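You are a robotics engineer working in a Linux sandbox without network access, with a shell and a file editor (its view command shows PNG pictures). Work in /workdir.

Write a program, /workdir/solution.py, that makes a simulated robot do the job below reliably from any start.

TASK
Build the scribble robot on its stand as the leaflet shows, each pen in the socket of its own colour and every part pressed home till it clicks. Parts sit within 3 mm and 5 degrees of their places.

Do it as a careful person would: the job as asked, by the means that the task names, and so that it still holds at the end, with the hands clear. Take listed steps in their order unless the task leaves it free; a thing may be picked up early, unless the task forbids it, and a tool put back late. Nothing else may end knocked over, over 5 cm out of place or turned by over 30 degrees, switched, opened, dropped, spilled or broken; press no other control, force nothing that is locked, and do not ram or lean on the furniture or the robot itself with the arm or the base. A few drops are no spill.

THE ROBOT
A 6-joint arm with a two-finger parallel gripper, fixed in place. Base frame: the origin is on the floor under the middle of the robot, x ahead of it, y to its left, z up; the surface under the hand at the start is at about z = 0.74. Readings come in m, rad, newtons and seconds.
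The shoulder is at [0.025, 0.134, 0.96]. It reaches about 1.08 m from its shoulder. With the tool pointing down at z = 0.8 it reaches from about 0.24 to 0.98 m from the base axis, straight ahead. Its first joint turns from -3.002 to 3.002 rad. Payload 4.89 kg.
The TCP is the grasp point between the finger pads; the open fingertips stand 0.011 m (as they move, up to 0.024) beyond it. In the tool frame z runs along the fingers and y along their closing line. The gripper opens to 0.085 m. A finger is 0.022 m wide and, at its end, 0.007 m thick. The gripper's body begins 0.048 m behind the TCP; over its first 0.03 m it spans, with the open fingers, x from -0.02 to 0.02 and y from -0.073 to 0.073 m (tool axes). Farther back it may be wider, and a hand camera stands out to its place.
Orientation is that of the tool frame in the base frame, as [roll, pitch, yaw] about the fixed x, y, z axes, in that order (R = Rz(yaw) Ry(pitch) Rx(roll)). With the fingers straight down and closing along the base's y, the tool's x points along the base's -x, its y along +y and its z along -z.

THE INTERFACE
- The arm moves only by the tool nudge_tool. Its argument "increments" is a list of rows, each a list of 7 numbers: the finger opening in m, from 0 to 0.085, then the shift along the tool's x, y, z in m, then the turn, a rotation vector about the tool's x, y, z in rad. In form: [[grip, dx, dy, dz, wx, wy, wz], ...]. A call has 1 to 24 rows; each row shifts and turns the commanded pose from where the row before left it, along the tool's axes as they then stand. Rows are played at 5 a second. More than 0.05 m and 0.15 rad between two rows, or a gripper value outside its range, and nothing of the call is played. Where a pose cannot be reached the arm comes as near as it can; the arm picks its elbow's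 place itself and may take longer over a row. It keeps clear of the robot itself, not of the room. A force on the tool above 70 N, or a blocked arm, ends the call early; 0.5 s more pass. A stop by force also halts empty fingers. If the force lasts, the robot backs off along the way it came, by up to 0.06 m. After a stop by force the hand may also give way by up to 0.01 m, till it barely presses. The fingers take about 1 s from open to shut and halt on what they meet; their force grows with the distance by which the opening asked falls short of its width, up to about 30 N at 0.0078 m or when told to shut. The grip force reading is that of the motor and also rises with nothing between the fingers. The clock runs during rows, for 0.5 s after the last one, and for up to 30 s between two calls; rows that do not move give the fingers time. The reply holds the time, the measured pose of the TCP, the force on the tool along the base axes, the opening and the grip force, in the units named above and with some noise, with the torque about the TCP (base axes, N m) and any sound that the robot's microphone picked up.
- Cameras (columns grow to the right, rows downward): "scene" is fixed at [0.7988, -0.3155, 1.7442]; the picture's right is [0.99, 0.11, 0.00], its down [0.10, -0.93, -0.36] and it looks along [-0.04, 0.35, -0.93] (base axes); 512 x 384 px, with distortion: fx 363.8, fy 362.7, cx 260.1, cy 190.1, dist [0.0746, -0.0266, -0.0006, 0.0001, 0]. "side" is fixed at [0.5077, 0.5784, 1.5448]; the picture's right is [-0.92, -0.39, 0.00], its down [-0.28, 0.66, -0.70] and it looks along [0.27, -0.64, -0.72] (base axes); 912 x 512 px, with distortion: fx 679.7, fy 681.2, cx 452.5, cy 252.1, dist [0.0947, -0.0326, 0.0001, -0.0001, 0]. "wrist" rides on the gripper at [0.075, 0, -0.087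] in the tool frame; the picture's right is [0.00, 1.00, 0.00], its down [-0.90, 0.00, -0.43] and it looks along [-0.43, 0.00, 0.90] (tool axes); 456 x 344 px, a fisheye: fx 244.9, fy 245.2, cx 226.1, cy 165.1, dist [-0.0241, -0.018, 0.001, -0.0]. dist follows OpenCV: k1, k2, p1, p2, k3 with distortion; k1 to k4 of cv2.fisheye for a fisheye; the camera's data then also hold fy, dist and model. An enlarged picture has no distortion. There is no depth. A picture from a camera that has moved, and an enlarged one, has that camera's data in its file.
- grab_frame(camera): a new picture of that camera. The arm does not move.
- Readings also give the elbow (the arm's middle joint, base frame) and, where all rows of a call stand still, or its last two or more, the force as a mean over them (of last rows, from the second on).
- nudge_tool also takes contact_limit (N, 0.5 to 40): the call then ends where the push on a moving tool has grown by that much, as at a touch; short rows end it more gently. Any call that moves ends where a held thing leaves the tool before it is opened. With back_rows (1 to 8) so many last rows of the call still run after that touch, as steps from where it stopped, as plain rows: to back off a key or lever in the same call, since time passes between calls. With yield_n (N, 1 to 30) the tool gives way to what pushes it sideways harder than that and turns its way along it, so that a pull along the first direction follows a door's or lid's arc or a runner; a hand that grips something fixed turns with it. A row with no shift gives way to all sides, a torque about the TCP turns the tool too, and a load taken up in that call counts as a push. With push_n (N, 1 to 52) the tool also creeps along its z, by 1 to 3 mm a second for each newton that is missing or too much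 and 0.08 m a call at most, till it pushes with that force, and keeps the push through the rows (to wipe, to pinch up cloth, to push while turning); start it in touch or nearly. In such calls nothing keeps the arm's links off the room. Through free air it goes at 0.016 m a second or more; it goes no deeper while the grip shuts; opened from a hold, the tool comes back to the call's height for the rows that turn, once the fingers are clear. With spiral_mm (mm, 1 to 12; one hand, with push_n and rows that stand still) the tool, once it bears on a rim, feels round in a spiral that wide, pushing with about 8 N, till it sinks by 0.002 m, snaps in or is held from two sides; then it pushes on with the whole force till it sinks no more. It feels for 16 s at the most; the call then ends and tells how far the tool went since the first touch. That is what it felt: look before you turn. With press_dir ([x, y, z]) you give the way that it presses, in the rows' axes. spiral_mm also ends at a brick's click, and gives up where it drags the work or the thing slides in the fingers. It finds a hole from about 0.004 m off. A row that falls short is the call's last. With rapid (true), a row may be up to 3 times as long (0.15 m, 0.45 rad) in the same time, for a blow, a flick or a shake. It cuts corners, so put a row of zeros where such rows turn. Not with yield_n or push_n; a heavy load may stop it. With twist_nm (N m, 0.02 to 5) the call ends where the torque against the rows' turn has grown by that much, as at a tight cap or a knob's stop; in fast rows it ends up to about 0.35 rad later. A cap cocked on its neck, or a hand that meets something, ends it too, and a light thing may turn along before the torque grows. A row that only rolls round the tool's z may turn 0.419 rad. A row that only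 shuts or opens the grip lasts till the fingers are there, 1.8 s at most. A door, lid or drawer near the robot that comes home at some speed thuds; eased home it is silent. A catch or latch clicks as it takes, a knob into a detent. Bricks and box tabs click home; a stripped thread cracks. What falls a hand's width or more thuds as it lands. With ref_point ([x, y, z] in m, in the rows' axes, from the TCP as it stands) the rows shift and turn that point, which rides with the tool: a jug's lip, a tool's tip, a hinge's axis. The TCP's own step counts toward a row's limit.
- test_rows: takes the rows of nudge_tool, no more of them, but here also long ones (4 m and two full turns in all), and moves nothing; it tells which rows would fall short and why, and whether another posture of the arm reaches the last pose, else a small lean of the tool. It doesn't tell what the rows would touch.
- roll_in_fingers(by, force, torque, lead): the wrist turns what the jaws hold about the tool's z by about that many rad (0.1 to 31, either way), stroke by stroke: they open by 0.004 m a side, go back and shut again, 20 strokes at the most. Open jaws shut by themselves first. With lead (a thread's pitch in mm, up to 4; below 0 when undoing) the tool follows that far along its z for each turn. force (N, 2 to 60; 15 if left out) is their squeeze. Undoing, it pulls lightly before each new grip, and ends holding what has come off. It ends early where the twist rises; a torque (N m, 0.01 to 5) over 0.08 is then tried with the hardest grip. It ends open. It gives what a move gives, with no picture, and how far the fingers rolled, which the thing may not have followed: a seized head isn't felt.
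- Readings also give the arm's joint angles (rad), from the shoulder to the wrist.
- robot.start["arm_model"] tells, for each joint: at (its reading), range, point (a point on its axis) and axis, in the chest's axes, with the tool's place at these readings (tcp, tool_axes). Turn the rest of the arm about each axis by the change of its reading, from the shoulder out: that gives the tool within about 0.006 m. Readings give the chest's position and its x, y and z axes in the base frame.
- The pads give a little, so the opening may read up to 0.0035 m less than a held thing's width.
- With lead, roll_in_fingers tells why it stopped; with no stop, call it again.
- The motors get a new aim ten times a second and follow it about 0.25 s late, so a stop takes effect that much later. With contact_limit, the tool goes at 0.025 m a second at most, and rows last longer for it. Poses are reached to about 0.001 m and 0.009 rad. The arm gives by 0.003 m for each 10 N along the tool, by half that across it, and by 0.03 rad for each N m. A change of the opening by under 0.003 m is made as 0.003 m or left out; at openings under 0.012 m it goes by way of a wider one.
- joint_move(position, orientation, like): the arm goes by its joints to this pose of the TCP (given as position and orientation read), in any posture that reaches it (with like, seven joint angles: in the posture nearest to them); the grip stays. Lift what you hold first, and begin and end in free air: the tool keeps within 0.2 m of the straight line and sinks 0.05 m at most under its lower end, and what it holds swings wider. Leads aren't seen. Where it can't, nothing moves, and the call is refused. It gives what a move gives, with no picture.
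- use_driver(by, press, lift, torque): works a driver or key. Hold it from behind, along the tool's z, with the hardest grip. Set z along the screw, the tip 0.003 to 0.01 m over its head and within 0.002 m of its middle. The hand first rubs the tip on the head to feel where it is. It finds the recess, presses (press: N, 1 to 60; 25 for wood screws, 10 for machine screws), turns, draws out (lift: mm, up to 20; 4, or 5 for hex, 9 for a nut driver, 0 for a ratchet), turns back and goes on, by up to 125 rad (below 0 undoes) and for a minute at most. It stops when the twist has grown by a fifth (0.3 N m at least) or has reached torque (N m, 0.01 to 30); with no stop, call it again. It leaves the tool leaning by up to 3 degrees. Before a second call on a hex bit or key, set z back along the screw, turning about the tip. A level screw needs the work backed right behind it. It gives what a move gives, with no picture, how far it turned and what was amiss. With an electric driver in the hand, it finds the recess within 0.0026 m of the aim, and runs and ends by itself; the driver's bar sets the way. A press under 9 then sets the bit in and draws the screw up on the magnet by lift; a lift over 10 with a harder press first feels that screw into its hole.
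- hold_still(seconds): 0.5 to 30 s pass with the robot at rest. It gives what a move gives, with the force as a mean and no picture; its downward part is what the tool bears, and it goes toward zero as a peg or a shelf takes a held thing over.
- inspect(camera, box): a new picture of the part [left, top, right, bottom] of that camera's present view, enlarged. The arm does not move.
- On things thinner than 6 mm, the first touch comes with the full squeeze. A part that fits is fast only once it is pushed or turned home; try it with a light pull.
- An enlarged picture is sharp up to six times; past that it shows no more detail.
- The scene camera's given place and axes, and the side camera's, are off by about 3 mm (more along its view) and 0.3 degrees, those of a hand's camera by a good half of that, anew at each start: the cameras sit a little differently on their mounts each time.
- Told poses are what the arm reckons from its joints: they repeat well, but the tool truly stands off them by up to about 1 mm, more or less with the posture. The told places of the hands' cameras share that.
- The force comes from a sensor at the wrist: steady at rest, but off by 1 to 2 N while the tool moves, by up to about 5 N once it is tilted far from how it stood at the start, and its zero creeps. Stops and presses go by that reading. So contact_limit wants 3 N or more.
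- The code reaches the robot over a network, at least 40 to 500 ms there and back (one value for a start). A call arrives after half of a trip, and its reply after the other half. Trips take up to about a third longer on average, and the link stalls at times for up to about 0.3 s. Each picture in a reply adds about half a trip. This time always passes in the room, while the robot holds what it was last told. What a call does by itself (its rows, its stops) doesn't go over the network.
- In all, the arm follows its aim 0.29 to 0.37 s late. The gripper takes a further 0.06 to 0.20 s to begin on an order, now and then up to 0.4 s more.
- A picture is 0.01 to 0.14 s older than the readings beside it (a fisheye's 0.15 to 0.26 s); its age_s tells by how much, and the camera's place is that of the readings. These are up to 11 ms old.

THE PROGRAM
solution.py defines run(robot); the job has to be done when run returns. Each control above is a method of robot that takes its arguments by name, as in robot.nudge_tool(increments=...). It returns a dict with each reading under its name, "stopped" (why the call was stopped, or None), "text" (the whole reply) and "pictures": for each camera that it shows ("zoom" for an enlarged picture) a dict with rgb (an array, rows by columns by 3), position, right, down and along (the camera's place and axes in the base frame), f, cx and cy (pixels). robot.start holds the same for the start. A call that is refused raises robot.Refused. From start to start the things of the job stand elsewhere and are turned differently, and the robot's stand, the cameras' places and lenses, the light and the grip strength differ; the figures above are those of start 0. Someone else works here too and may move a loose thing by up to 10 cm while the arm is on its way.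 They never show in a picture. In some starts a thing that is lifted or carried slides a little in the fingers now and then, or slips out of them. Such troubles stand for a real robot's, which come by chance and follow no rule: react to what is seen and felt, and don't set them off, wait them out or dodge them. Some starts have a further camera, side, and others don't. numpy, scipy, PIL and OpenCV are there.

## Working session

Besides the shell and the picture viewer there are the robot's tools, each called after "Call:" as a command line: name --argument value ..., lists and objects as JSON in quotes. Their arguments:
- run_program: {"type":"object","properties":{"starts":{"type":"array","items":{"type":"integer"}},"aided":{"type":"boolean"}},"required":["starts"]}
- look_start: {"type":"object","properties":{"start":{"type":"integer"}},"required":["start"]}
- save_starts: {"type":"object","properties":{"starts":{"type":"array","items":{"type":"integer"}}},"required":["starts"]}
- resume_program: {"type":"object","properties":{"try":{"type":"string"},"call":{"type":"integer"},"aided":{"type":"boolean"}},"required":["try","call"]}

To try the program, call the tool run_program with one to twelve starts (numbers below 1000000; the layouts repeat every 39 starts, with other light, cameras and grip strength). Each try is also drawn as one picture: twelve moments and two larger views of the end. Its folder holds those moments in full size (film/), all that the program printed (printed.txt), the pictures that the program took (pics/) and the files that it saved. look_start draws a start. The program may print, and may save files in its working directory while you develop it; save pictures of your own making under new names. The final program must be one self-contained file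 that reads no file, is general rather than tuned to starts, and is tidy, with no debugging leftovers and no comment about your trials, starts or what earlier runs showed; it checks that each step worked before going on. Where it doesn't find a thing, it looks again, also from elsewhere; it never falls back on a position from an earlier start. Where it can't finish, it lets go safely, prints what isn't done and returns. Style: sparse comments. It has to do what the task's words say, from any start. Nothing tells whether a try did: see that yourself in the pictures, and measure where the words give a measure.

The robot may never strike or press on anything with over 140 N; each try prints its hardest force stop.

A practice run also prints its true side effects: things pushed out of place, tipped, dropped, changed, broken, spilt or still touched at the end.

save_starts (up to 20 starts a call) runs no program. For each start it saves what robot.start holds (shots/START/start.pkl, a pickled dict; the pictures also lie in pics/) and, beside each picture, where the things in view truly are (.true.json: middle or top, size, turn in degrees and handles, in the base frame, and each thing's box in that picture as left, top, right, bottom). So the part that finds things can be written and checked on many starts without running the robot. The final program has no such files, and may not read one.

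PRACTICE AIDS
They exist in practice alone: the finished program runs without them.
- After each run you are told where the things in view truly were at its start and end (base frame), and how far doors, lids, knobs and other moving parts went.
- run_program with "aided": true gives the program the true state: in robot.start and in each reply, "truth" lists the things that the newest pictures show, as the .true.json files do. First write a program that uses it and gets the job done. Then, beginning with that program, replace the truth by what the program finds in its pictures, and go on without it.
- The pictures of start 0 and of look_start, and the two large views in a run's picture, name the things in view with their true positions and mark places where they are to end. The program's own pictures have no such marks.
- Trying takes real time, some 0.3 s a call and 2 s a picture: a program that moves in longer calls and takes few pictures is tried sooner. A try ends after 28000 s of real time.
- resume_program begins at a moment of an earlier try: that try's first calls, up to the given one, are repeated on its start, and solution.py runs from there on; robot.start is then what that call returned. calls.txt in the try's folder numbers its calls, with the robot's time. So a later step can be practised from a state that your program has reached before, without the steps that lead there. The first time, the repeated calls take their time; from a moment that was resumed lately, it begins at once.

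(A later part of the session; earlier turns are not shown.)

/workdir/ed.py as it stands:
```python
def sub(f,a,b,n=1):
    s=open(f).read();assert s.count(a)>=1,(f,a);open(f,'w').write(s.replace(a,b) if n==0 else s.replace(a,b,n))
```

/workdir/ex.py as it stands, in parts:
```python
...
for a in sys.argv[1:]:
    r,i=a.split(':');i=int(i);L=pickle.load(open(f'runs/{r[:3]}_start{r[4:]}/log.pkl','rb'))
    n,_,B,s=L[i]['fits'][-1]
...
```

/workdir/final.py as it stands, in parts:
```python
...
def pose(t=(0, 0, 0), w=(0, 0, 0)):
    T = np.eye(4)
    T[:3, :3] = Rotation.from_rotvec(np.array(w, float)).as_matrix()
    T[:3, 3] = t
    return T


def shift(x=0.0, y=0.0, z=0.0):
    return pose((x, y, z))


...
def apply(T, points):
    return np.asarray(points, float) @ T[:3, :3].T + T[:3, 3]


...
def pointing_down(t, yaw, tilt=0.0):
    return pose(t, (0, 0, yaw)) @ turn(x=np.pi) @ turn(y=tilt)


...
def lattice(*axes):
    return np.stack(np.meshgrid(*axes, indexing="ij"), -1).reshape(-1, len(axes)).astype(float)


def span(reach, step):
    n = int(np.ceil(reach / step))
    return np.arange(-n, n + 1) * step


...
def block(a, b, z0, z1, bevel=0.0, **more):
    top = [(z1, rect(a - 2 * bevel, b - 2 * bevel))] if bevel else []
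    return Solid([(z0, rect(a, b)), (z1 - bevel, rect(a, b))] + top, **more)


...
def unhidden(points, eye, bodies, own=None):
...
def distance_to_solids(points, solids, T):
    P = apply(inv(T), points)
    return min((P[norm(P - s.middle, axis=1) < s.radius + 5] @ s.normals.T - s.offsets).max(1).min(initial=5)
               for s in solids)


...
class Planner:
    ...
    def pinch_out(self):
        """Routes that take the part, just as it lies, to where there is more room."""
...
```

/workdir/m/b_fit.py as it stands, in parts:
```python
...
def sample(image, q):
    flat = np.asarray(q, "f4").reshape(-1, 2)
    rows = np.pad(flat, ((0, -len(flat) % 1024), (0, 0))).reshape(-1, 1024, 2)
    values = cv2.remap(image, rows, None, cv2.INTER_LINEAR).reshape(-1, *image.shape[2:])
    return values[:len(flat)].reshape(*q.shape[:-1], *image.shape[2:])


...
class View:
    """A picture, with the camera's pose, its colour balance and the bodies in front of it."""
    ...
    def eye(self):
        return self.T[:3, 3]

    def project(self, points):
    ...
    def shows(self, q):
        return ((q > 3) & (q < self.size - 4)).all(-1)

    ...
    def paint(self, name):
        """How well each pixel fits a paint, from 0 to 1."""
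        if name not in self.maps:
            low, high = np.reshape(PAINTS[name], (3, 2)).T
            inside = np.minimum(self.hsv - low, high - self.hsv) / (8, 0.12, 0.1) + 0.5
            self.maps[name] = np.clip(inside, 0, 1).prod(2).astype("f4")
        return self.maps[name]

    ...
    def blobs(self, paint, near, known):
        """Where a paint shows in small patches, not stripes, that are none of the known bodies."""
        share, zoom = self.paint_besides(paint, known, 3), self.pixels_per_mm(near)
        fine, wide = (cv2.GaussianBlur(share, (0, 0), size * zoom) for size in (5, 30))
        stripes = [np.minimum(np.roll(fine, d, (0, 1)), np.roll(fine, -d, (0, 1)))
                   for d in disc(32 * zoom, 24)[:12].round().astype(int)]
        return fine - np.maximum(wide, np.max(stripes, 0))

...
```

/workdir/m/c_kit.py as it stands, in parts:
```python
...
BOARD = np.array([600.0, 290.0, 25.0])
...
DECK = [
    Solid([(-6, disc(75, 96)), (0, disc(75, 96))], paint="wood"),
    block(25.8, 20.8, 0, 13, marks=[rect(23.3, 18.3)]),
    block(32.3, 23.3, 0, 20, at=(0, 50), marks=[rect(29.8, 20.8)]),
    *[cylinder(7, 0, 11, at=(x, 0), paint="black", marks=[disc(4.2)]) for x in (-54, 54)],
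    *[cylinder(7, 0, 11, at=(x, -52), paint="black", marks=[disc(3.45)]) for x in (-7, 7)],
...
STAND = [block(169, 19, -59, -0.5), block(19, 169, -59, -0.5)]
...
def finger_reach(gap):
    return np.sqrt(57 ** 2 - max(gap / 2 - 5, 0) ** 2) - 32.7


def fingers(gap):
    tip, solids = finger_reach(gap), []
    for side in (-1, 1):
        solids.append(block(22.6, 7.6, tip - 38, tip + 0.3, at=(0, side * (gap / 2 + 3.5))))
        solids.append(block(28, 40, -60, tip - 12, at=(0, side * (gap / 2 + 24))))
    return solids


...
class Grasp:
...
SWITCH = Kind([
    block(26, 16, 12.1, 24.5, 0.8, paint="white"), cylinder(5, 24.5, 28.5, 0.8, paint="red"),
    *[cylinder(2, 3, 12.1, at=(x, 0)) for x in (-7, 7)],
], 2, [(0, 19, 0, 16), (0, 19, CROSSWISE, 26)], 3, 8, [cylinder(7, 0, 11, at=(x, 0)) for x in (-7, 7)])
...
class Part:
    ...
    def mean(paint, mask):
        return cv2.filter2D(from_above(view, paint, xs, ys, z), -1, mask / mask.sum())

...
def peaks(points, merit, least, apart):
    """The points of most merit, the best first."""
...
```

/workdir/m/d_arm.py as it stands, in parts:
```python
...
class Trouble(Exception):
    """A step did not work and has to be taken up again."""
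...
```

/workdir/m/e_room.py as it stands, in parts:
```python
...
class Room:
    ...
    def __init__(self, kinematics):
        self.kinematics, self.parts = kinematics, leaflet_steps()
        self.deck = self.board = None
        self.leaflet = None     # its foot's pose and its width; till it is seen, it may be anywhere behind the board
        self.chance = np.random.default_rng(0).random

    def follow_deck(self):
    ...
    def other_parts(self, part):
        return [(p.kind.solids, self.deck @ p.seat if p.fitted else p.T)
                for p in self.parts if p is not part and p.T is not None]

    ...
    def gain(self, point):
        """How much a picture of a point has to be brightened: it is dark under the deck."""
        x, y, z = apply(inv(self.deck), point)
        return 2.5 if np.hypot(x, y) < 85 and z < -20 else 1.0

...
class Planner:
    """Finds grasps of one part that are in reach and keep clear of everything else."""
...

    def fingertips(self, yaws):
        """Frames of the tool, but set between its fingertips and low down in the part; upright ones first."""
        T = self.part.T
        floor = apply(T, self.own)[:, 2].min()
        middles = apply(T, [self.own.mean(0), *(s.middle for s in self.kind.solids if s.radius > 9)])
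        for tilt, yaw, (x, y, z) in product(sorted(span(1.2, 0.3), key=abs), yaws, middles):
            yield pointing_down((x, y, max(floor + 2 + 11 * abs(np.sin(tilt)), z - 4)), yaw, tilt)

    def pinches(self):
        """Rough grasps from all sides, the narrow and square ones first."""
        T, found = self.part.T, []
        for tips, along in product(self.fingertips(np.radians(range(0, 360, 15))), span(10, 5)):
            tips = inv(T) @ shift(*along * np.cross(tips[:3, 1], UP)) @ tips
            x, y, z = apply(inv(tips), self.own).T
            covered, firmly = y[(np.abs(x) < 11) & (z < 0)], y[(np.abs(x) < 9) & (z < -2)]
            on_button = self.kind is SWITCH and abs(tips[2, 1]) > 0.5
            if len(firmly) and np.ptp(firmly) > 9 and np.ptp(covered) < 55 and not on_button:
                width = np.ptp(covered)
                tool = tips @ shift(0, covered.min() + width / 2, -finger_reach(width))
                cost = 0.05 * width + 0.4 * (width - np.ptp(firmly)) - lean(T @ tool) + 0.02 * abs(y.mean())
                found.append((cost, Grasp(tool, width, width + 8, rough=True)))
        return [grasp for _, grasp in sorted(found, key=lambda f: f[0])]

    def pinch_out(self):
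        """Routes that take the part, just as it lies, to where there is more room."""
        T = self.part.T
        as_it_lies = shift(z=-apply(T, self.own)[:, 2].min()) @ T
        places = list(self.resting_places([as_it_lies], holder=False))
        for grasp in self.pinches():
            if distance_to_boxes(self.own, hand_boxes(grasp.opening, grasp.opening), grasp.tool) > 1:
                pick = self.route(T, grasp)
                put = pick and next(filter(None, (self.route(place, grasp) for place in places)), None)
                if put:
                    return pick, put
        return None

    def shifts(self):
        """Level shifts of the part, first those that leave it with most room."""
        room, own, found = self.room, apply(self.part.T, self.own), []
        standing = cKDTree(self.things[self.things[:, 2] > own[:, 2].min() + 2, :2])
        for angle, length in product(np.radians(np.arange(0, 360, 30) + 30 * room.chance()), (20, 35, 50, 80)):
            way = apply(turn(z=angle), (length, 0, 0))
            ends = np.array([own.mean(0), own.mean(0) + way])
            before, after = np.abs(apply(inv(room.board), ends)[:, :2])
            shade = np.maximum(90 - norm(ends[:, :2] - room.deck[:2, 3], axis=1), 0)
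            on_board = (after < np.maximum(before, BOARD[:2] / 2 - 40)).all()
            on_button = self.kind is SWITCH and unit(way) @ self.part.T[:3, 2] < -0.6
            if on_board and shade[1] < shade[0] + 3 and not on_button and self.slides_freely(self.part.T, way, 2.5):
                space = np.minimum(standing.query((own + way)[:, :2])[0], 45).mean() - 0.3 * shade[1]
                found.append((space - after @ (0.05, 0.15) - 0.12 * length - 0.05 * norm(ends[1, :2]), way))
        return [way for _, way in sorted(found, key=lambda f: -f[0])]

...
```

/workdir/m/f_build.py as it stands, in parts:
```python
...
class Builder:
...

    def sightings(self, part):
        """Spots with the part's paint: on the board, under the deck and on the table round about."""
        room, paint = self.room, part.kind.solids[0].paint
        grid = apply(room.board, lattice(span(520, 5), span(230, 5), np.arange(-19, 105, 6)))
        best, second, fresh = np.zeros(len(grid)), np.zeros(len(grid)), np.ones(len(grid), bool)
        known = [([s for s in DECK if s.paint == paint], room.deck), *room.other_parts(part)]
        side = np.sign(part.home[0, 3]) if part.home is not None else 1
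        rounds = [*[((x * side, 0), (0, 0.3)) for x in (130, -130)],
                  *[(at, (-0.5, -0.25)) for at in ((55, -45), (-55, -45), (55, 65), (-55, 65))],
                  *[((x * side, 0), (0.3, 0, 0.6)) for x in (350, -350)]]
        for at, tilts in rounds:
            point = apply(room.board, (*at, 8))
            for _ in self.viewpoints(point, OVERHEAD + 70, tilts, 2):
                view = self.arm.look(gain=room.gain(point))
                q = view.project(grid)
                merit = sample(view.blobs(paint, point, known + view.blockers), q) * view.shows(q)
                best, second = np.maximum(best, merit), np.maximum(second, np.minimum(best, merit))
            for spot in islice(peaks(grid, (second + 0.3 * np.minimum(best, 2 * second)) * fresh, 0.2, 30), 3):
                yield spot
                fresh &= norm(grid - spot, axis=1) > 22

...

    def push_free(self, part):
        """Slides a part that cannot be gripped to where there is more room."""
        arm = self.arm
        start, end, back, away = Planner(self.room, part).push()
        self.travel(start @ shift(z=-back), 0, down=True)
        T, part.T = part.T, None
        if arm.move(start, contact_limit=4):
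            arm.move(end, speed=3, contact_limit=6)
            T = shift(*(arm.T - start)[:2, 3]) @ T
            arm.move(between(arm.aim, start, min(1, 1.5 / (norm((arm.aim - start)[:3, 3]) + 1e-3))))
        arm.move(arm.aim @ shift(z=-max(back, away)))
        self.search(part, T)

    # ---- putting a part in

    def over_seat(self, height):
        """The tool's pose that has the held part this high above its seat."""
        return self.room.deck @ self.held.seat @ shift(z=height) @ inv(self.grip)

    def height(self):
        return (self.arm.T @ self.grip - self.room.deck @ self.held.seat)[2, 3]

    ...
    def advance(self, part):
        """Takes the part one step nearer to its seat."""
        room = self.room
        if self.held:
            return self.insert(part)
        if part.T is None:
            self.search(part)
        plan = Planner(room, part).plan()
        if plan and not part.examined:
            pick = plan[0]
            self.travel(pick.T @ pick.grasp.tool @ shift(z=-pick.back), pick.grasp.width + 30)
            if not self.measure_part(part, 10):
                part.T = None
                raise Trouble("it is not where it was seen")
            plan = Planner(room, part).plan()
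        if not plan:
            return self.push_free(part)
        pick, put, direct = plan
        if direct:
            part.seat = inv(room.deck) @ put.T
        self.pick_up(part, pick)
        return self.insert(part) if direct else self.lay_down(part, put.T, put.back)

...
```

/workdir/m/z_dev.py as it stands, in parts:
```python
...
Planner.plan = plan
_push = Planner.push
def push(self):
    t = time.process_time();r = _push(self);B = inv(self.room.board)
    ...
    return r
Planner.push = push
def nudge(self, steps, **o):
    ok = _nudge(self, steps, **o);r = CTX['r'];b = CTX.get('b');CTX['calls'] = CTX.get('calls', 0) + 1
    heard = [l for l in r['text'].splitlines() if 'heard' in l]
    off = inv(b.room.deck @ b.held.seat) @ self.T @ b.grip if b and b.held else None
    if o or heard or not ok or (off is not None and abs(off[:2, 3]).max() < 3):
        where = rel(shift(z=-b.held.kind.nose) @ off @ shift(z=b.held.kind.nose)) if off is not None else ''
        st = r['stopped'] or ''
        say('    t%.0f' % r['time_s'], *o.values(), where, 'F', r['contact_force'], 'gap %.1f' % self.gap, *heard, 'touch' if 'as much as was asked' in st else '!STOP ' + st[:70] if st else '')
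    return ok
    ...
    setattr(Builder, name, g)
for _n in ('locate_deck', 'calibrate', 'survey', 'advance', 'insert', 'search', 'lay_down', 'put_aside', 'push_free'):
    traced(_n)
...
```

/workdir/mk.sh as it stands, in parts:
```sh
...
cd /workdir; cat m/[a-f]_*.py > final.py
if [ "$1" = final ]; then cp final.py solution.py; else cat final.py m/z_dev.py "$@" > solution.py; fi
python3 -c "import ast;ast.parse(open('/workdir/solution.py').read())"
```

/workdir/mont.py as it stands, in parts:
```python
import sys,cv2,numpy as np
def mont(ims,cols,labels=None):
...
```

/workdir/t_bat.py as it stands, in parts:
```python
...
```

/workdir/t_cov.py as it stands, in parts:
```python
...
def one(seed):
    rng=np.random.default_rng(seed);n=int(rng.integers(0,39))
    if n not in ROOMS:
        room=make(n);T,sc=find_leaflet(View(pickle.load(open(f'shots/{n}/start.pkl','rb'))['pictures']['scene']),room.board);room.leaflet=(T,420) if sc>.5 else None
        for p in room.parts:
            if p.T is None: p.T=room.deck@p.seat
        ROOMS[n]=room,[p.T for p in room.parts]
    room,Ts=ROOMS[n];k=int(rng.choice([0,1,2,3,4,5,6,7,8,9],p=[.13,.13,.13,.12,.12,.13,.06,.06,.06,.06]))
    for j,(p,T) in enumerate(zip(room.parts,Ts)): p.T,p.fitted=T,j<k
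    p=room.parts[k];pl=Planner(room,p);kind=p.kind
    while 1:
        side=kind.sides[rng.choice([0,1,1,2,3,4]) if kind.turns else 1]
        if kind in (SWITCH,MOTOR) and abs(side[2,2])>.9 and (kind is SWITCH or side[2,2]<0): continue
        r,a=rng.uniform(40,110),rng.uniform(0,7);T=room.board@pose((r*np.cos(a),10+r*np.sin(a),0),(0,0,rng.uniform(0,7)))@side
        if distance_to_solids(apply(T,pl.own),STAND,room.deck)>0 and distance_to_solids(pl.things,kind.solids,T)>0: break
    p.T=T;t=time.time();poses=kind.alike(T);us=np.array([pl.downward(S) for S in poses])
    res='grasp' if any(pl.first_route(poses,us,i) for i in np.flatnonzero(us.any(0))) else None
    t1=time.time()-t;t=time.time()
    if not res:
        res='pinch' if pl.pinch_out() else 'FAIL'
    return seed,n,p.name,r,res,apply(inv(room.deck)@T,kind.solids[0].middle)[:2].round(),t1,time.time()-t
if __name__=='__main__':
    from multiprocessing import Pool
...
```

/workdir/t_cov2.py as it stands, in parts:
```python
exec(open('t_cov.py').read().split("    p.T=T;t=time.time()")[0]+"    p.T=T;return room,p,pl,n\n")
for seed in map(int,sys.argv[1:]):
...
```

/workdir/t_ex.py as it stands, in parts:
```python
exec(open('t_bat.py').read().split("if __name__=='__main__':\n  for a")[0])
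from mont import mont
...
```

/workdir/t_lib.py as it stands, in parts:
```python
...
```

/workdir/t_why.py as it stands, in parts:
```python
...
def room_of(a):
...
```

```bash
cd /workdir; export OMP_NUM_THREADS=1 OPENBLAS_NUM_THREADS=1; python3 - <<'E'
s=open('t_cov.py').read()
s=s.replace("""        if distance_to_solids(apply(T,pl.own),STAND,room.deck)>0 and distance_to_solids(pl.things,kind.solids,T)>0: break
""","""        if seed>=1000:
            T=room.board@pose((rng.uniform(-330,330),rng.uniform(-175,175),0),(0,0,rng.uniform(0,7)))@side
            u=np.abs(apply(inv(room.board),T[:3,3])[:2]);off=(u>BOARD[:2]/2).any();T=shift(z=-25*off)@T;d=shift(np.cos(a),np.sin(a));ok=False
            B=[block(600,290,-25,-.5)]
            def free(T): return distance_to_solids(apply(T,pl.own),STAND,room.deck)>0 and distance_to_solids(pl.things,kind.solids,T)>0 and distance_to_solids(apply(T,pl.own),B,room.board)>0
            if not free(T): continue
            for _ in range(30):
                if not free(d@T): ok=True;break
                T=d@T
            r=200 if off else 120
            if ok and norm((T-room.deck)[:2,3])>70: break
            continue
        if distance_to_solids(apply(T,pl.own),STAND,room.deck)>0 and distance_to_solids(pl.things,kind.solids,T)>0: break
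""")
s=s.replace("""        res='pinch' if pl.pinch_out() else 'FAIL'""","""        res='pinch' if pl.pinch_out() else 'FAIL'
        if res=='FAIL' and seed>=1000:
            with suppress(Trouble): pl.push();res='push'""")
open('t_cov.py','w').write(s)
E
nohup python3 t_cov.py 1000 1160 > v/cov1.txt 2>&1 &
sleep 560; cat v/cov1.txt
```

```text
1000 7 second lamp [ -39. -166.] pinch 0s 0s
1001 35 motor [ 41. 142.] pinch 1s 1s
1002 23 switch [-312.  -95.] pinch 0s 0s
1006 20 second lamp [-195.  147.] pinch 0s 0s
1009 28 switch [150.  24.] pinch 2s 1s
1010 27 second lamp [166. -26.] pinch 1s 0s
1011 11 second lamp [-64. -23.] FAIL 2s 11s
1013 5 motor [310.  93.] pinch 2s 2s
1014 23 second lamp [-168.   -7.] pinch 1s 0s
1015 22 second lamp [-231.  -47.] pinch 1s 2s
1016 25 first lamp [-313.   69.] pinch 0s 0s
1019 13 first lamp [-93.  -2.] pinch 1s 1s
1020 33 switch [-310.  126.] push 0s 2s
1021 6 motor [309.   3.] FAIL 1s 44s
1025 28 second lamp [228. -10.] pinch 1s 1s
1026 24 second lamp [314. -69.] pinch 0s 0s
1027 24 second lamp [138.   6.] pinch 1s 1s
1028 22 switch [-190. -164.] push 0s 2s
1030 14 motor [-186.  -91.] pinch 3s 2s
1032 16 weight [-203.  143.] pinch 1s 0s
1033 23 green pen [-50. 144.] FAIL 2s 57s
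1035 7 switch [-245.  104.] FAIL 2s 5s
1037 15 switch [256. 147.] FAIL 0s 8s
1038 17 motor [-311.   90.] pinch 2s 1s
1039 20 first lamp [247.  -8.] pinch 1s 0s
1042 29 switch [164. -24.] pinch 1s 0s
1043 26 motor [  3. -95.] pinch 3s 2s
1045 27 switch [-236.    9.] FAIL 2s 14s
1047 5 first lamp [192. 148.] pinch 0s 1s
1048 28 motor [-276. -163.] pinch 1s 1s
1049 36 second lamp [ 256. -168.] pinch 0s 0s
1050 13 switch [312.  73.] FAIL 0s 9s
1051 3 weight [-251.    5.] FAIL 3s 9s
1052 25 first lamp [-154.  -71.] pinch 1s 0s
1057 32 first lamp [-309.  101.] pinch 0s 0s
1058 38 weight [ 266. -162.] pinch 1s 0s
1059 25 switch [154. -27.] pinch 1s 0s
1060 3 motor [-85. -37.] pinch 3s 2s
1061 37 second lamp [317.  81.] FAIL 0s 5s
1065 36 weight [  79. -163.] pinch 1s 0s
1067 1 red pen [310. -40.] FAIL 2s 56s
1069 21 blue pen [95. 11.] pinch 11s 7s
1074 20 switch [ 72. 146.] pinch 0s 0s
1077 28 motor [274. -14.] pinch 9s 3s
1080 23 green pen [-311.  135.] FAIL 4s 40s
1081 22 blue pen [  57. -166.] pinch 2s 1s
1083 20 purple pen [-30. -30.] pinch 12s 1s
1084 8 motor [-220.  -51.] pinch 4s 10s
1085 21 first lamp [ 57. 143.] pinch 0s 1s
1086 28 weight [ 226. -162.] pinch 1s 0s
1089 7 purple pen [198. 156.] FAIL 2s 45s
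1090 11 weight [-309.   81.] pinch 1s 0s
1091 23 weight [-307.   93.] pinch 0s 0s
1092 37 switch [314.  82.] FAIL 0s 7s
1093 33 second lamp [ 236. -100.] pinch 1s 0s
1094 27 weight [ 73. 142.] FAIL 0s 6s
1097 3 second lamp [ 86. -18.] pinch 2s 1s
1099 8 second lamp [ 47. 147.] FAIL 0s 6s
1100 18 weight [247. -24.] pinch 1s 1s
1101 8 motor [309.  52.] FAIL 2s 38s
1102 14 motor [-146. -175.] pinch 1s 1s
1103 16 battery [-211. -171.] pinch 1s 1s
1105 37 second lamp [-309.   11.] pinch 0s 0s
1107 29 first lamp [232. -10.] pinch 1s 1s
1108 33 second lamp [-17.  60.] FAIL 2s 9s
1109 23 weight [-204. -166.] pinch 0s 0s
1110 28 second lamp [-309.  -15.] pinch 0s 1s
1111 32 battery [-311.  144.] pinch 1s 0s
1112 8 second lamp [ 80. 149.] FAIL 0s 7s
1113 31 motor [-257.  -72.] pinch 10s 9s
1114 6 purple pen [241. 152.] FAIL 11s 64s
1116 7 second lamp [-28.  65.] pinch 2s 3s
1117 30 battery [ 67. -37.] pinch 5s 5s
1120 24 second lamp [218. -94.] pinch 1s 0s
1122 30 first lamp [  48. -169.] pinch 0s 0s
1123 10 switch [-315.  129.] pinch 0s 0s
1125 23 weight [-174.  -72.] pinch 1s 1s
1127 5 second lamp [ 240. -169.] pinch 0s 0s
1128 22 first lamp [-263.   44.] pinch 1s 1s
1130 22 first lamp [-189. -164.] pinch 0s 0s
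1131 14 motor [-264.    9.] pinch 11s 10s
1132 32 motor [-264.  -43.] pinch 3s 3s
1134 27 switch [ 29. 145.] FAIL 0s 8s
1135 33 second lamp [-95.  -7.] pinch 1s 1s
1137 32 purple pen [-265.  -72.] pinch 5s 5s
1140 32 switch [261.  -8.] pinch 1s 1s
1141 28 first lamp [-317.   78.] pinch 0s 0s
1142 8 weight [-307.  -37.] pinch 1s 0s
1144 17 switch [181.  32.] pinch 1s 1s
1146 5 red pen [ 31. 154.] pinch 4s 3s
1147 11 battery [-240. -169.] pinch 1s 1s
1149 37 purple pen [-95.  -0.] pinch 7s 2s
1150 35 second lamp [-232.  108.] pinch 1s 1s
1151 26 weight [-324.   79.] pinch 0s 0s
1154 5 motor [-135.   14.] pinch 3s 1s
1158 26 second lamp [ 238. -104.] pinch 1s 0s
120 {'grasp': 54, 'pinch': 38, 'FAIL': 5}
200 {'pinch': 36, 'push': 2, 'FAIL': 15, 'grasp': 10}
```

```bash
cd /workdir; export OMP_NUM_THREADS=1 OPENBLAS_NUM_THREADS=1; cp m/e_room.py v/e_room_with_push.py; python3 - <<'E'
from ed import sub
s=open('m/e_room.py').read()
s=s[:s.index("\n    def shifts(self):")]
s=s.replace("        self.chance = np.random.default_rng(0).random\n","")
a=s.index("    def fingertips(self, yaws):");b=s.index("    def pinch_out(self):")
s=s[:a]+'''    def pinches(self):
        """Rough grasps from all sides, the narrow and square ones first."""
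        T, found = self.part.T, []
        floor = apply(T, self.own)[:, 2].min()
        middles = apply(T, [self.own.mean(0), *(s.middle for s in self.kind.solids if s.radius > 9)])
        for tilt, yaw, middle, along in product(span(1.2, 0.3), np.radians(range(0, 360, 15)), middles, span(10, 5)):
            at = apply(pose(middle, (0, 0, yaw)), (along, 0, -4))
            at[2] = max(at[2], floor + 2 + 11 * abs(np.sin(tilt)))
            tips = inv(T) @ pointing_down(at, yaw, tilt)
            x, y, z = apply(inv(tips), self.own).T
            covered, firmly = y[(np.abs(x) < 11) & (z < 0)], y[(np.abs(x) < 9) & (z < -2)]
            on_button = self.kind is SWITCH and abs(tips[2, 1]) > 0.5
            if len(firmly) and np.ptp(firmly) > 9 and np.ptp(covered) < 55 and not on_button:
                width = np.ptp(covered)
                tool = tips @ shift(0, covered.min() + width / 2, -finger_reach(width))
                cost = abs(tilt) + 0.05 * width + 0.4 * (width - np.ptp(firmly)) + 0.02 * norm([x.mean(), y.mean()])
                found.append((cost, Grasp(tool, width, width + 8, rough=True)))
        return [grasp for _, grasp in sorted(found, key=lambda f: f[0])]

'''+s[b:]
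open('m/e_room.py','w').write(s)
s=open('m/f_build.py').read()
a=s.index("    def push_free(self, part):");b=s.index("    # ---- putting a part in")
s=s[:a]+s[b:]
s=s.replace("""        if not plan:
            return self.push_free(part)
""","""        if not plan:
            part.T = None
            raise Trouble("the hand cannot get at it")
""")
open('m/f_build.py','w').write(s)
s=open('m/z_dev.py').read()
a=s.index("_push = Planner.push");b=s.index("def nudge(self, steps")
s=(s[:a]+s[b:]).replace(", 'push_free')",")")
open('m/z_dev.py','w').write(s)
E
./mk.sh; cat > t_sight.py <<'E'
exec(open('t_ex.py').read().split("def one")[0])
def one(r):
    L=pickle.load(open(f'runs/{r[:3]}_start{r[4:]}/log.pkl','rb'));out=[];i=0
    while i<len(L):
        if L[i]['tag']!='sightings': i+=1;continue
        j=i
        while j<len(L) and L[j]['tag'] in('sightings','examine'): j+=1
        ex=[l['fits'][-1] for l in L[i:j] if l['fits'] and l['tag']=='examine']
        room,p,_,_=room_of(f'{r}:{i}');kind=p.kind;paint=kind.solids[0].paint;B=inv(room.board)
        bestfit=max(ex,key=lambda f:f[3]) if ex else None
        true=apply(bestfit[2],kind.solids[0].middle) if ex and bestfit[3]>.55 else apply(room.board,(50,-16,8))
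        grid = apply(room.board, lattice(span(520, 5), span(230, 5), np.arange(-19, 105, 6)))
        best, second, fresh = np.zeros(len(grid)), np.zeros(len(grid)), np.ones(len(grid), bool)
        known = [([s for s in DECK if s.paint == paint], room.deck), *room.other_parts(p)]
        S=[l for l in L[i:j] if l['tag']=='sightings'];n=0;hit=None
        for k,l in enumerate(S):
            ray=l['T'][:3,2];eye=l['T'][:3,3];point=eye+ray*(room.board[2,3]+8-eye[2])/ray[2]
            view=View(l['pic'],l['T'],l['balance'],[(fingers(l['gap']),l['tool'])],room.gain(point));q=view.project(grid)
            merit = sample(view.blobs(paint, point, known + view.blockers), q) * view.shows(q)
            best, second = np.maximum(best, merit), np.maximum(second, np.minimum(best, merit))
            if k%2 or k==len(S)-1:
                M=(second + 0.3 * np.minimum(best, 2 * second))
                for spot in islice(peaks(grid, M * fresh, 0.2, 30), 3):
                    n+=1;fresh &= norm(grid - spot, axis=1) > 22
                    if norm(spot-true)<25: hit=n,k+1,round(M[norm(grid-spot,axis=1).argmin()],2);break
            if hit: break
        out.append(f"{r}:{i} {p.name} {apply(B,true).round()} old {len(ex)}/{len(S)} {bestfit and round(bestfit[3],2)} new {hit or ('miss',n)}")
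        i=j
        if len(out)>9: break
    return '\n'.join(out)
if __name__=='__main__':
    from multiprocessing import Pool
    cv2.setNumThreads(1)
    with Pool(2) as P:
        for txt in P.imap(one,sys.argv[1:]): print(txt,flush=True)
E
timeout 400 python3 t_sight.py 022_34 022_2 022_4 022_5 022_7 022_27 022_30 022_33;  timeout 170 python3 t_ex.py 022_34:24 022_34:26 022_34:91 022_34:93
```

```text
022_34:21 weight [ 58. -21.   6.] old 39/28 0.63 new (1, 2, np.float64(0.33))
022_34:175 switch [ 50. -16.   8.] old 24/14 0.44 new ('miss', 21)
022_34:259 switch [ 50. -16.   8.] old 24/14 0.48 new ('miss', 21)
022_34:356 first lamp [-166.   35.    7.] old 1/2 0.79 new (1, 2, np.float64(0.45))
022_34:382 second lamp [-165.  -60.   16.] old 1/2 0.79 new (1, 2, np.float64(0.88))
022_34:413 purple pen [-243.  -23.   89.] old 1/2 0.88 new (1, 2, np.float64(0.76))
022_34:430 green pen [-72.  60.   8.] old 1/2 0.88 new (1, 2, np.float64(0.84))
022_34:445 green pen [ -68. -108.    9.] old 1/2 0.86 new (1, 2, np.float64(1.04))
022_34:454 green pen [ -73. -117.    8.] old 1/2 0.87 new (1, 2, np.float64(1.04))
022_34:474 blue pen [-244.  -83.   89.] old 1/2 0.89 new (1, 2, np.float64(0.94))
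022_2:29 switch [212.  39.   8.] old 3/2 0.74 new (1, 2, np.float64(0.94))
022_2:92 first lamp [-91. -13.   7.] old 3/2 0.79 new (1, 2, np.float64(0.59))
022_2:116 second lamp [-181.  -56.   10.] old 1/2 0.82 new (1, 2, np.float64(0.77))
022_2:142 battery [200.  41.   9.] old 1/2 0.76 new (1, 2, np.float64(0.93))
022_2:151 battery [123.  42.   8.] old 1/2 0.76 new (1, 2, np.float64(0.9))
022_2:174 purple pen [-99.  27.   9.] old 1/2 0.9 new (1, 2, np.float64(0.93))
022_2:200 green pen [-92.  76.   8.] old 1/2 0.87 new (1, 2, np.float64(0.97))
022_2:226 blue pen [-244.  -87.   89.] old 1/2 0.89 new (1, 2, np.float64(0.96))
022_2:243 red pen [-128.  -23.    8.] old 1/2 0.92 new (1, 2, np.float64(0.96))
022_4:21 weight [164. -53.   7.] old 1/2 0.64 new (1, 2, np.float64(0.54))
022_4:46 first lamp [-165.   10.   16.] old 1/2 0.78 new (1, 2, np.float64(0.77))
022_4:63 second lamp [-146.  -26.    7.] old 1/2 0.76 new (1, 2, np.float64(0.5))
022_4:97 purple pen [-98.  18.   9.] old 1/2 0.9 new (1, 2, np.float64(0.84))
022_4:131 blue pen [-244.  -84.   89.] old 1/2 0.89 new (1, 2, np.float64(0.95))
022_5:13 motor [ 160. -120.    7.] old 1/2 0.78 new (1, 2, np.float64(1.0))
022_5:36 weight [123. -37.   6.] old 1/2 0.79 new (1, 2, np.float64(0.47))
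022_5:53 switch [233.  22.  25.] old 1/2 0.79 new (1, 2, np.float64(0.9))
022_5:70 first lamp [-165.   10.   17.] old 1/2 0.83 new (1, 2, np.float64(0.78))
022_5:87 second lamp [-108.  -40.    7.] old 2/2 0.77 new (1, 2, np.float64(0.78))
022_5:148 red pen [-244.   33.   89.] old 6/6 0.89 new (6, 6, np.float64(0.93))
022_7:13 motor [160. -80.  24.] old 1/2 0.77 new (1, 2, np.float64(0.93))
022_7:46 first lamp [-168.    6.   21.] old 1/2 0.8 new (1, 2, np.float64(0.8))
022_7:71 battery [256. -11.   8.] old 1/2 0.79 new (1, 2, np.float64(1.01))
022_7:93 purple pen [-170.  106.    9.] old 1/2 0.9 new (1, 2, np.float64(0.9))
022_7:113 green pen [-92.  84.   8.] old 1/2 0.85 new (1, 2, np.float64(0.99))
022_7:139 blue pen [-243.  -83.   89.] old 1/2 0.88 new (1, 2, np.float64(0.93))
022_27:29 switch [240.  16.  18.] old 1/2 0.78 new (1, 2, np.float64(0.8))
022_27:45 first lamp [-165.   10.   17.] old 1/2 0.8 new (1, 2, np.float64(0.8))
022_27:78 purple pen [-140.   88.    9.] old 1/2 0.91 new (1, 2, np.float64(0.96))
022_27:98 green pen [-246.   95.   89.] old 1/6 0.83 new (1, 6, np.float64(0.85))
022_27:119 blue pen [-243.  -84.   89.] old 1/2 0.89 new (1, 2, np.float64(0.96))
022_27:136 red pen [-246.   33.   89.] old 1/6 0.9 new (1, 6, np.float64(0.93))
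022_30:13 motor [160. -80.  25.] old 1/2 0.67 new (1, 2, np.float64(0.89))
022_30:30 weight [198. -38.   6.] old 2/2 0.76 new (1, 2, np.float64(0.72))
022_30:61 switch [240.  15.  18.] old 1/2 0.72 new (1, 2, np.float64(0.88))
022_30:78 first lamp [-165.   10.   17.] old 1/2 0.8 new (1, 2, np.float64(0.73))
022_30:95 second lamp [-164.  -60.   17.] old 1/2 0.75 new (1, 2, np.float64(0.86))
022_30:112 battery [165.  10.  26.] old 1/2 0.8 new (1, 2, np.float64(1.08))
022_30:134 purple pen [-91. -55.   9.] old 1/2 0.89 new (1, 2, np.float64(1.0))
022_30:149 purple pen [-42.  51.  91.] old 1/4 0.73 new (1, 4, np.float64(0.36))
022_33:13 motor [160. -80.  24.] old 1/2 0.75 new (1, 2, np.float64(1.03))
022_33:30 weight [230. -82.  18.] old 1/2 0.82 new (1, 2, np.float64(0.57))
022_33:53 switch [240.  15.  17.] old 1/2 0.7 new (2, 2, np.float64(0.79))
022_33:70 first lamp [-165.   10.   16.] old 1/2 0.83 new (1, 2, np.float64(0.74))
022_33:87 second lamp [-165.  -60.   16.] old 1/2 0.77 new (1, 2, np.float64(0.82))
022_33:104 battery [95. 30. 25.] old 1/2 0.72 new (1, 2, np.float64(1.02))
022_33:121 purple pen [-124.   29.   10.] old 1/2 0.91 new (1, 2, np.float64(0.99))
022_33:147 green pen [-244.   93.   88.] old 1/6 0.81 new (1, 6, np.float64(0.8))
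022_33:168 blue pen [ 50. -16.   8.] old 1/14 0.38 new ('miss', 1)
022_33:187 blue pen [ 50. -16.   8.] old 1/14 0.4 new ('miss', 1)
022_34:24 weight n2 old 0.43 new 0.71 [ 58.3 -21.4   5.7] low -0.4 axis [-0.02 -0.01 -1.  ] [] 12s
022_34:26 weight n2 old 0.62 new 0.75 [ 58.5 -21.    5.1] low -1.1 axis [ 0.    0.02 -1.  ] [] 11s
022_34:91 weight n2 old 0.63 new 0.80 [ 58.3 -21.4   5.7] low -0.3 axis [-0.01  0.   -1.  ] [] 13s
022_34:93 weight n2 old 0.56 new 0.80 [ 40.5 -27.3   5.5] low -0.5 axis [-0.01  0.01 -1.  ] [] 11s
```

```bash
cd /workdir; export OMP_NUM_THREADS=1 OPENBLAS_NUM_THREADS=1; cat > t_sw.py <<'E'
exec(open('t_ex.py').read().split("def one")[0])
room,p,L,i=room_of('022_34:175');ims=[];lab=[]
known = [([s for s in DECK if s.paint == 'white'], room.deck), *room.other_parts(p)]
for i,l in enumerate(L):
    if l['tag']=='sightings' and l['part']=='switch' and i<258:
        ray=l['T'][:3,2];eye=l['T'][:3,3];point=eye+ray*(room.board[2,3]+8-eye[2])/ray[2]
        v=View(l['pic'],l['T'],l['balance'],[(fingers(l['gap']),l['tool'])],room.gain(point));P=apply(l['board'],(50,-16,8))
        m=v.blobs('white',point,known+v.blockers);g=P+lattice(*[span(10,2.5)]*3)
        vis=unhidden(P[None],v.eye,[(DECK[:1]+STAND,l['deck'])])[0] and v.shows(v.project(P))
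        print(i,apply(inv(room.board),point).round(),room.gain(point),vis,sample(m,v.project(g)).max().round(2))
        if vis:
            q=v.project(P).astype(int);c=lambda im:cv2.resize(np.pad(im,((40,40),(40,40),(0,0)))[q[1]:q[1]+80,q[0]:q[0]+80],(320,320),interpolation=cv2.INTER_NEAREST)
            ims+=[c(np.clip(v.rgb[...,::-1],0,255).astype('u1')),c(np.dstack([v.paint('white')*255]*3).astype('u1'))];lab+=[i,i]
cv2.imwrite('v/a.png',mont(ims,4,lab))
E
python3 t_sw.py
```

```text
175 [130.  -1.   8.] 1.0 False 0.07
176 [131.  -0.   8.] 1.0 True -0.03
184 [-129.   -0.    8.] 1.0 False -0.02
185 [-130.    1.    8.] 1.0 False 0.01
195 [ 55. -47.   8.] 2.5 True 0.29
196 [ 57. -44.   8.] 2.5 True 0.37
206 [-57. -43.   8.] 2.5 False 0.06
207 [-56. -45.   8.] 2.5 False -0.06
217 [55. 64.  8.] 2.5 True 0.29
218 [54. 67.  8.] 2.5 False 0.13
228 [-53.  66.   8.] 2.5 False 0.17
229 [-53.  65.   8.] 2.5 False 0.19
239 [351.  -1.   8.] 1.0 True -0.0
249 [-351.    4.    8.] 1.0 False 0.0
```

View /workdir/v/a.png

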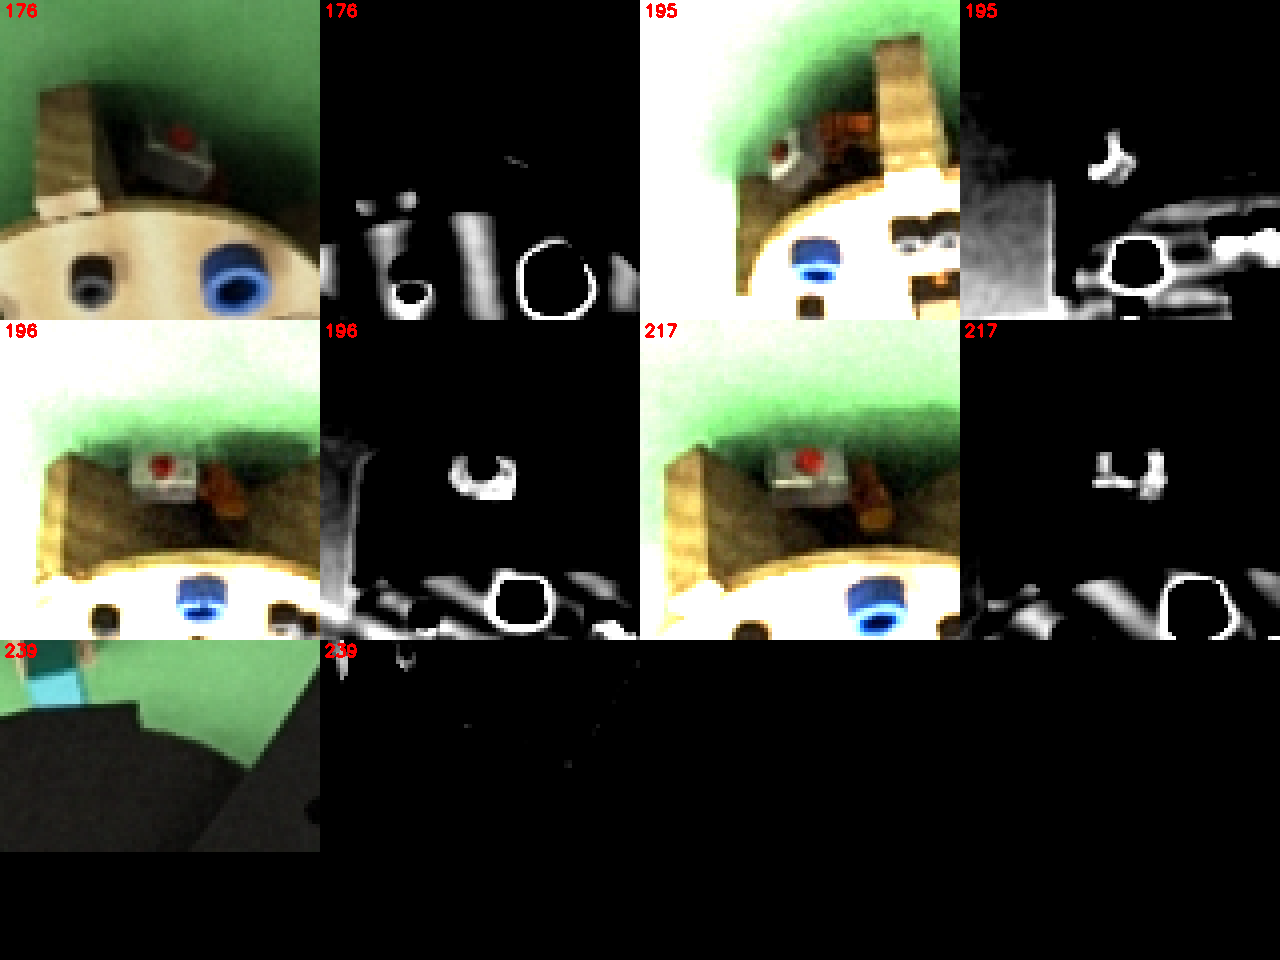

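```bash
cd /workdir; export OMP_NUM_THREADS=1 OPENBLAS_NUM_THREADS=1; python3 - <<'E'
from ed import sub
sub('m/f_build.py','''        rounds = [*[((x * side, 0), (0, 0.3)) for x in (130, -130)],
                  *[(at, (-0.5, -0.25)) for at in ((55, -45), (-55, -45), (55, 65), (-55, 65))],
                  *[((x * side, 0), (0.3, 0, 0.6)) for x in (350, -350)]]
        for at, tilts in rounds:
            point = apply(room.board, (*at, 8))
''','''        rounds = [*[(x * side, 0, 600, (0, 0.3)) for x in (130, -130)],
                  *[(x * side, y, 55, (-0.5, -0.25)) for y in (-35, 55) for x in (45, -45)],
                  *[(x * side, 0, 600, (0.3, 0, 0.6)) for x in (350, -350)]]
        for x, y, reach, tilts in rounds:
            point = apply(room.board, (x, y, 8))
''')
sub('m/f_build.py','''            for spot in islice(peaks(grid, (second + 0.3 * np.minimum(best, 2 * second)) * fresh, 0.2, 30), 3):
''','''            merit = (second + 0.3 * np.minimum(best, 2 * second)) * fresh * (norm(grid - point, axis=1) < reach)
            for spot in islice(peaks(grid, merit, 0.2, 30), 3):
''')
sub('t_sight.py',"M=(second + 0.3 * np.minimum(best, 2 * second))","M=(second + 0.3 * np.minimum(best, 2 * second))*(norm(grid-point,axis=1)<(65 if room.gain(point)>1 else 600))")
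sub('t_sight.py',"if len(out)>9: break","if len(out)>2: break")
E
./mk.sh m/y_drop.py; python3 t_sight.py 022_34; python3 t_plan.py 0 1 2 3
```

```text
022_34:21 weight [ 58. -21.   6.] old 39/28 0.63 new (1, 2, np.float64(0.33))
022_34:175 switch [ 50. -16.   8.] old 24/14 0.44 new (8, 6, np.float64(0.38))
022_34:259 switch [ 50. -16.   8.] old 24/14 0.48 new (8, 6, np.float64(0.36))
0 0/16 0/12 15/13 0/12 0/12 0/26 0/82 0/82 0/82 0/82 0.65 [824.  12.] 1.3s
1 0/16 0/12 0/13 0/12 0/12 0/26 0/82 0/82 0/82 0/82 0.59 [748.   8.] 0.7s
2 0/16 0/12 10/13 0/12 0/12 0/26 0/82 0/82 0/82 0/82 0.63 [782. -30.] 0.8s
3 0/16 0/12 10/13 0/12 0/12 0/26 0/82 0/82 0/82 0/82 0.62 [784. -30.] 0.8s
```

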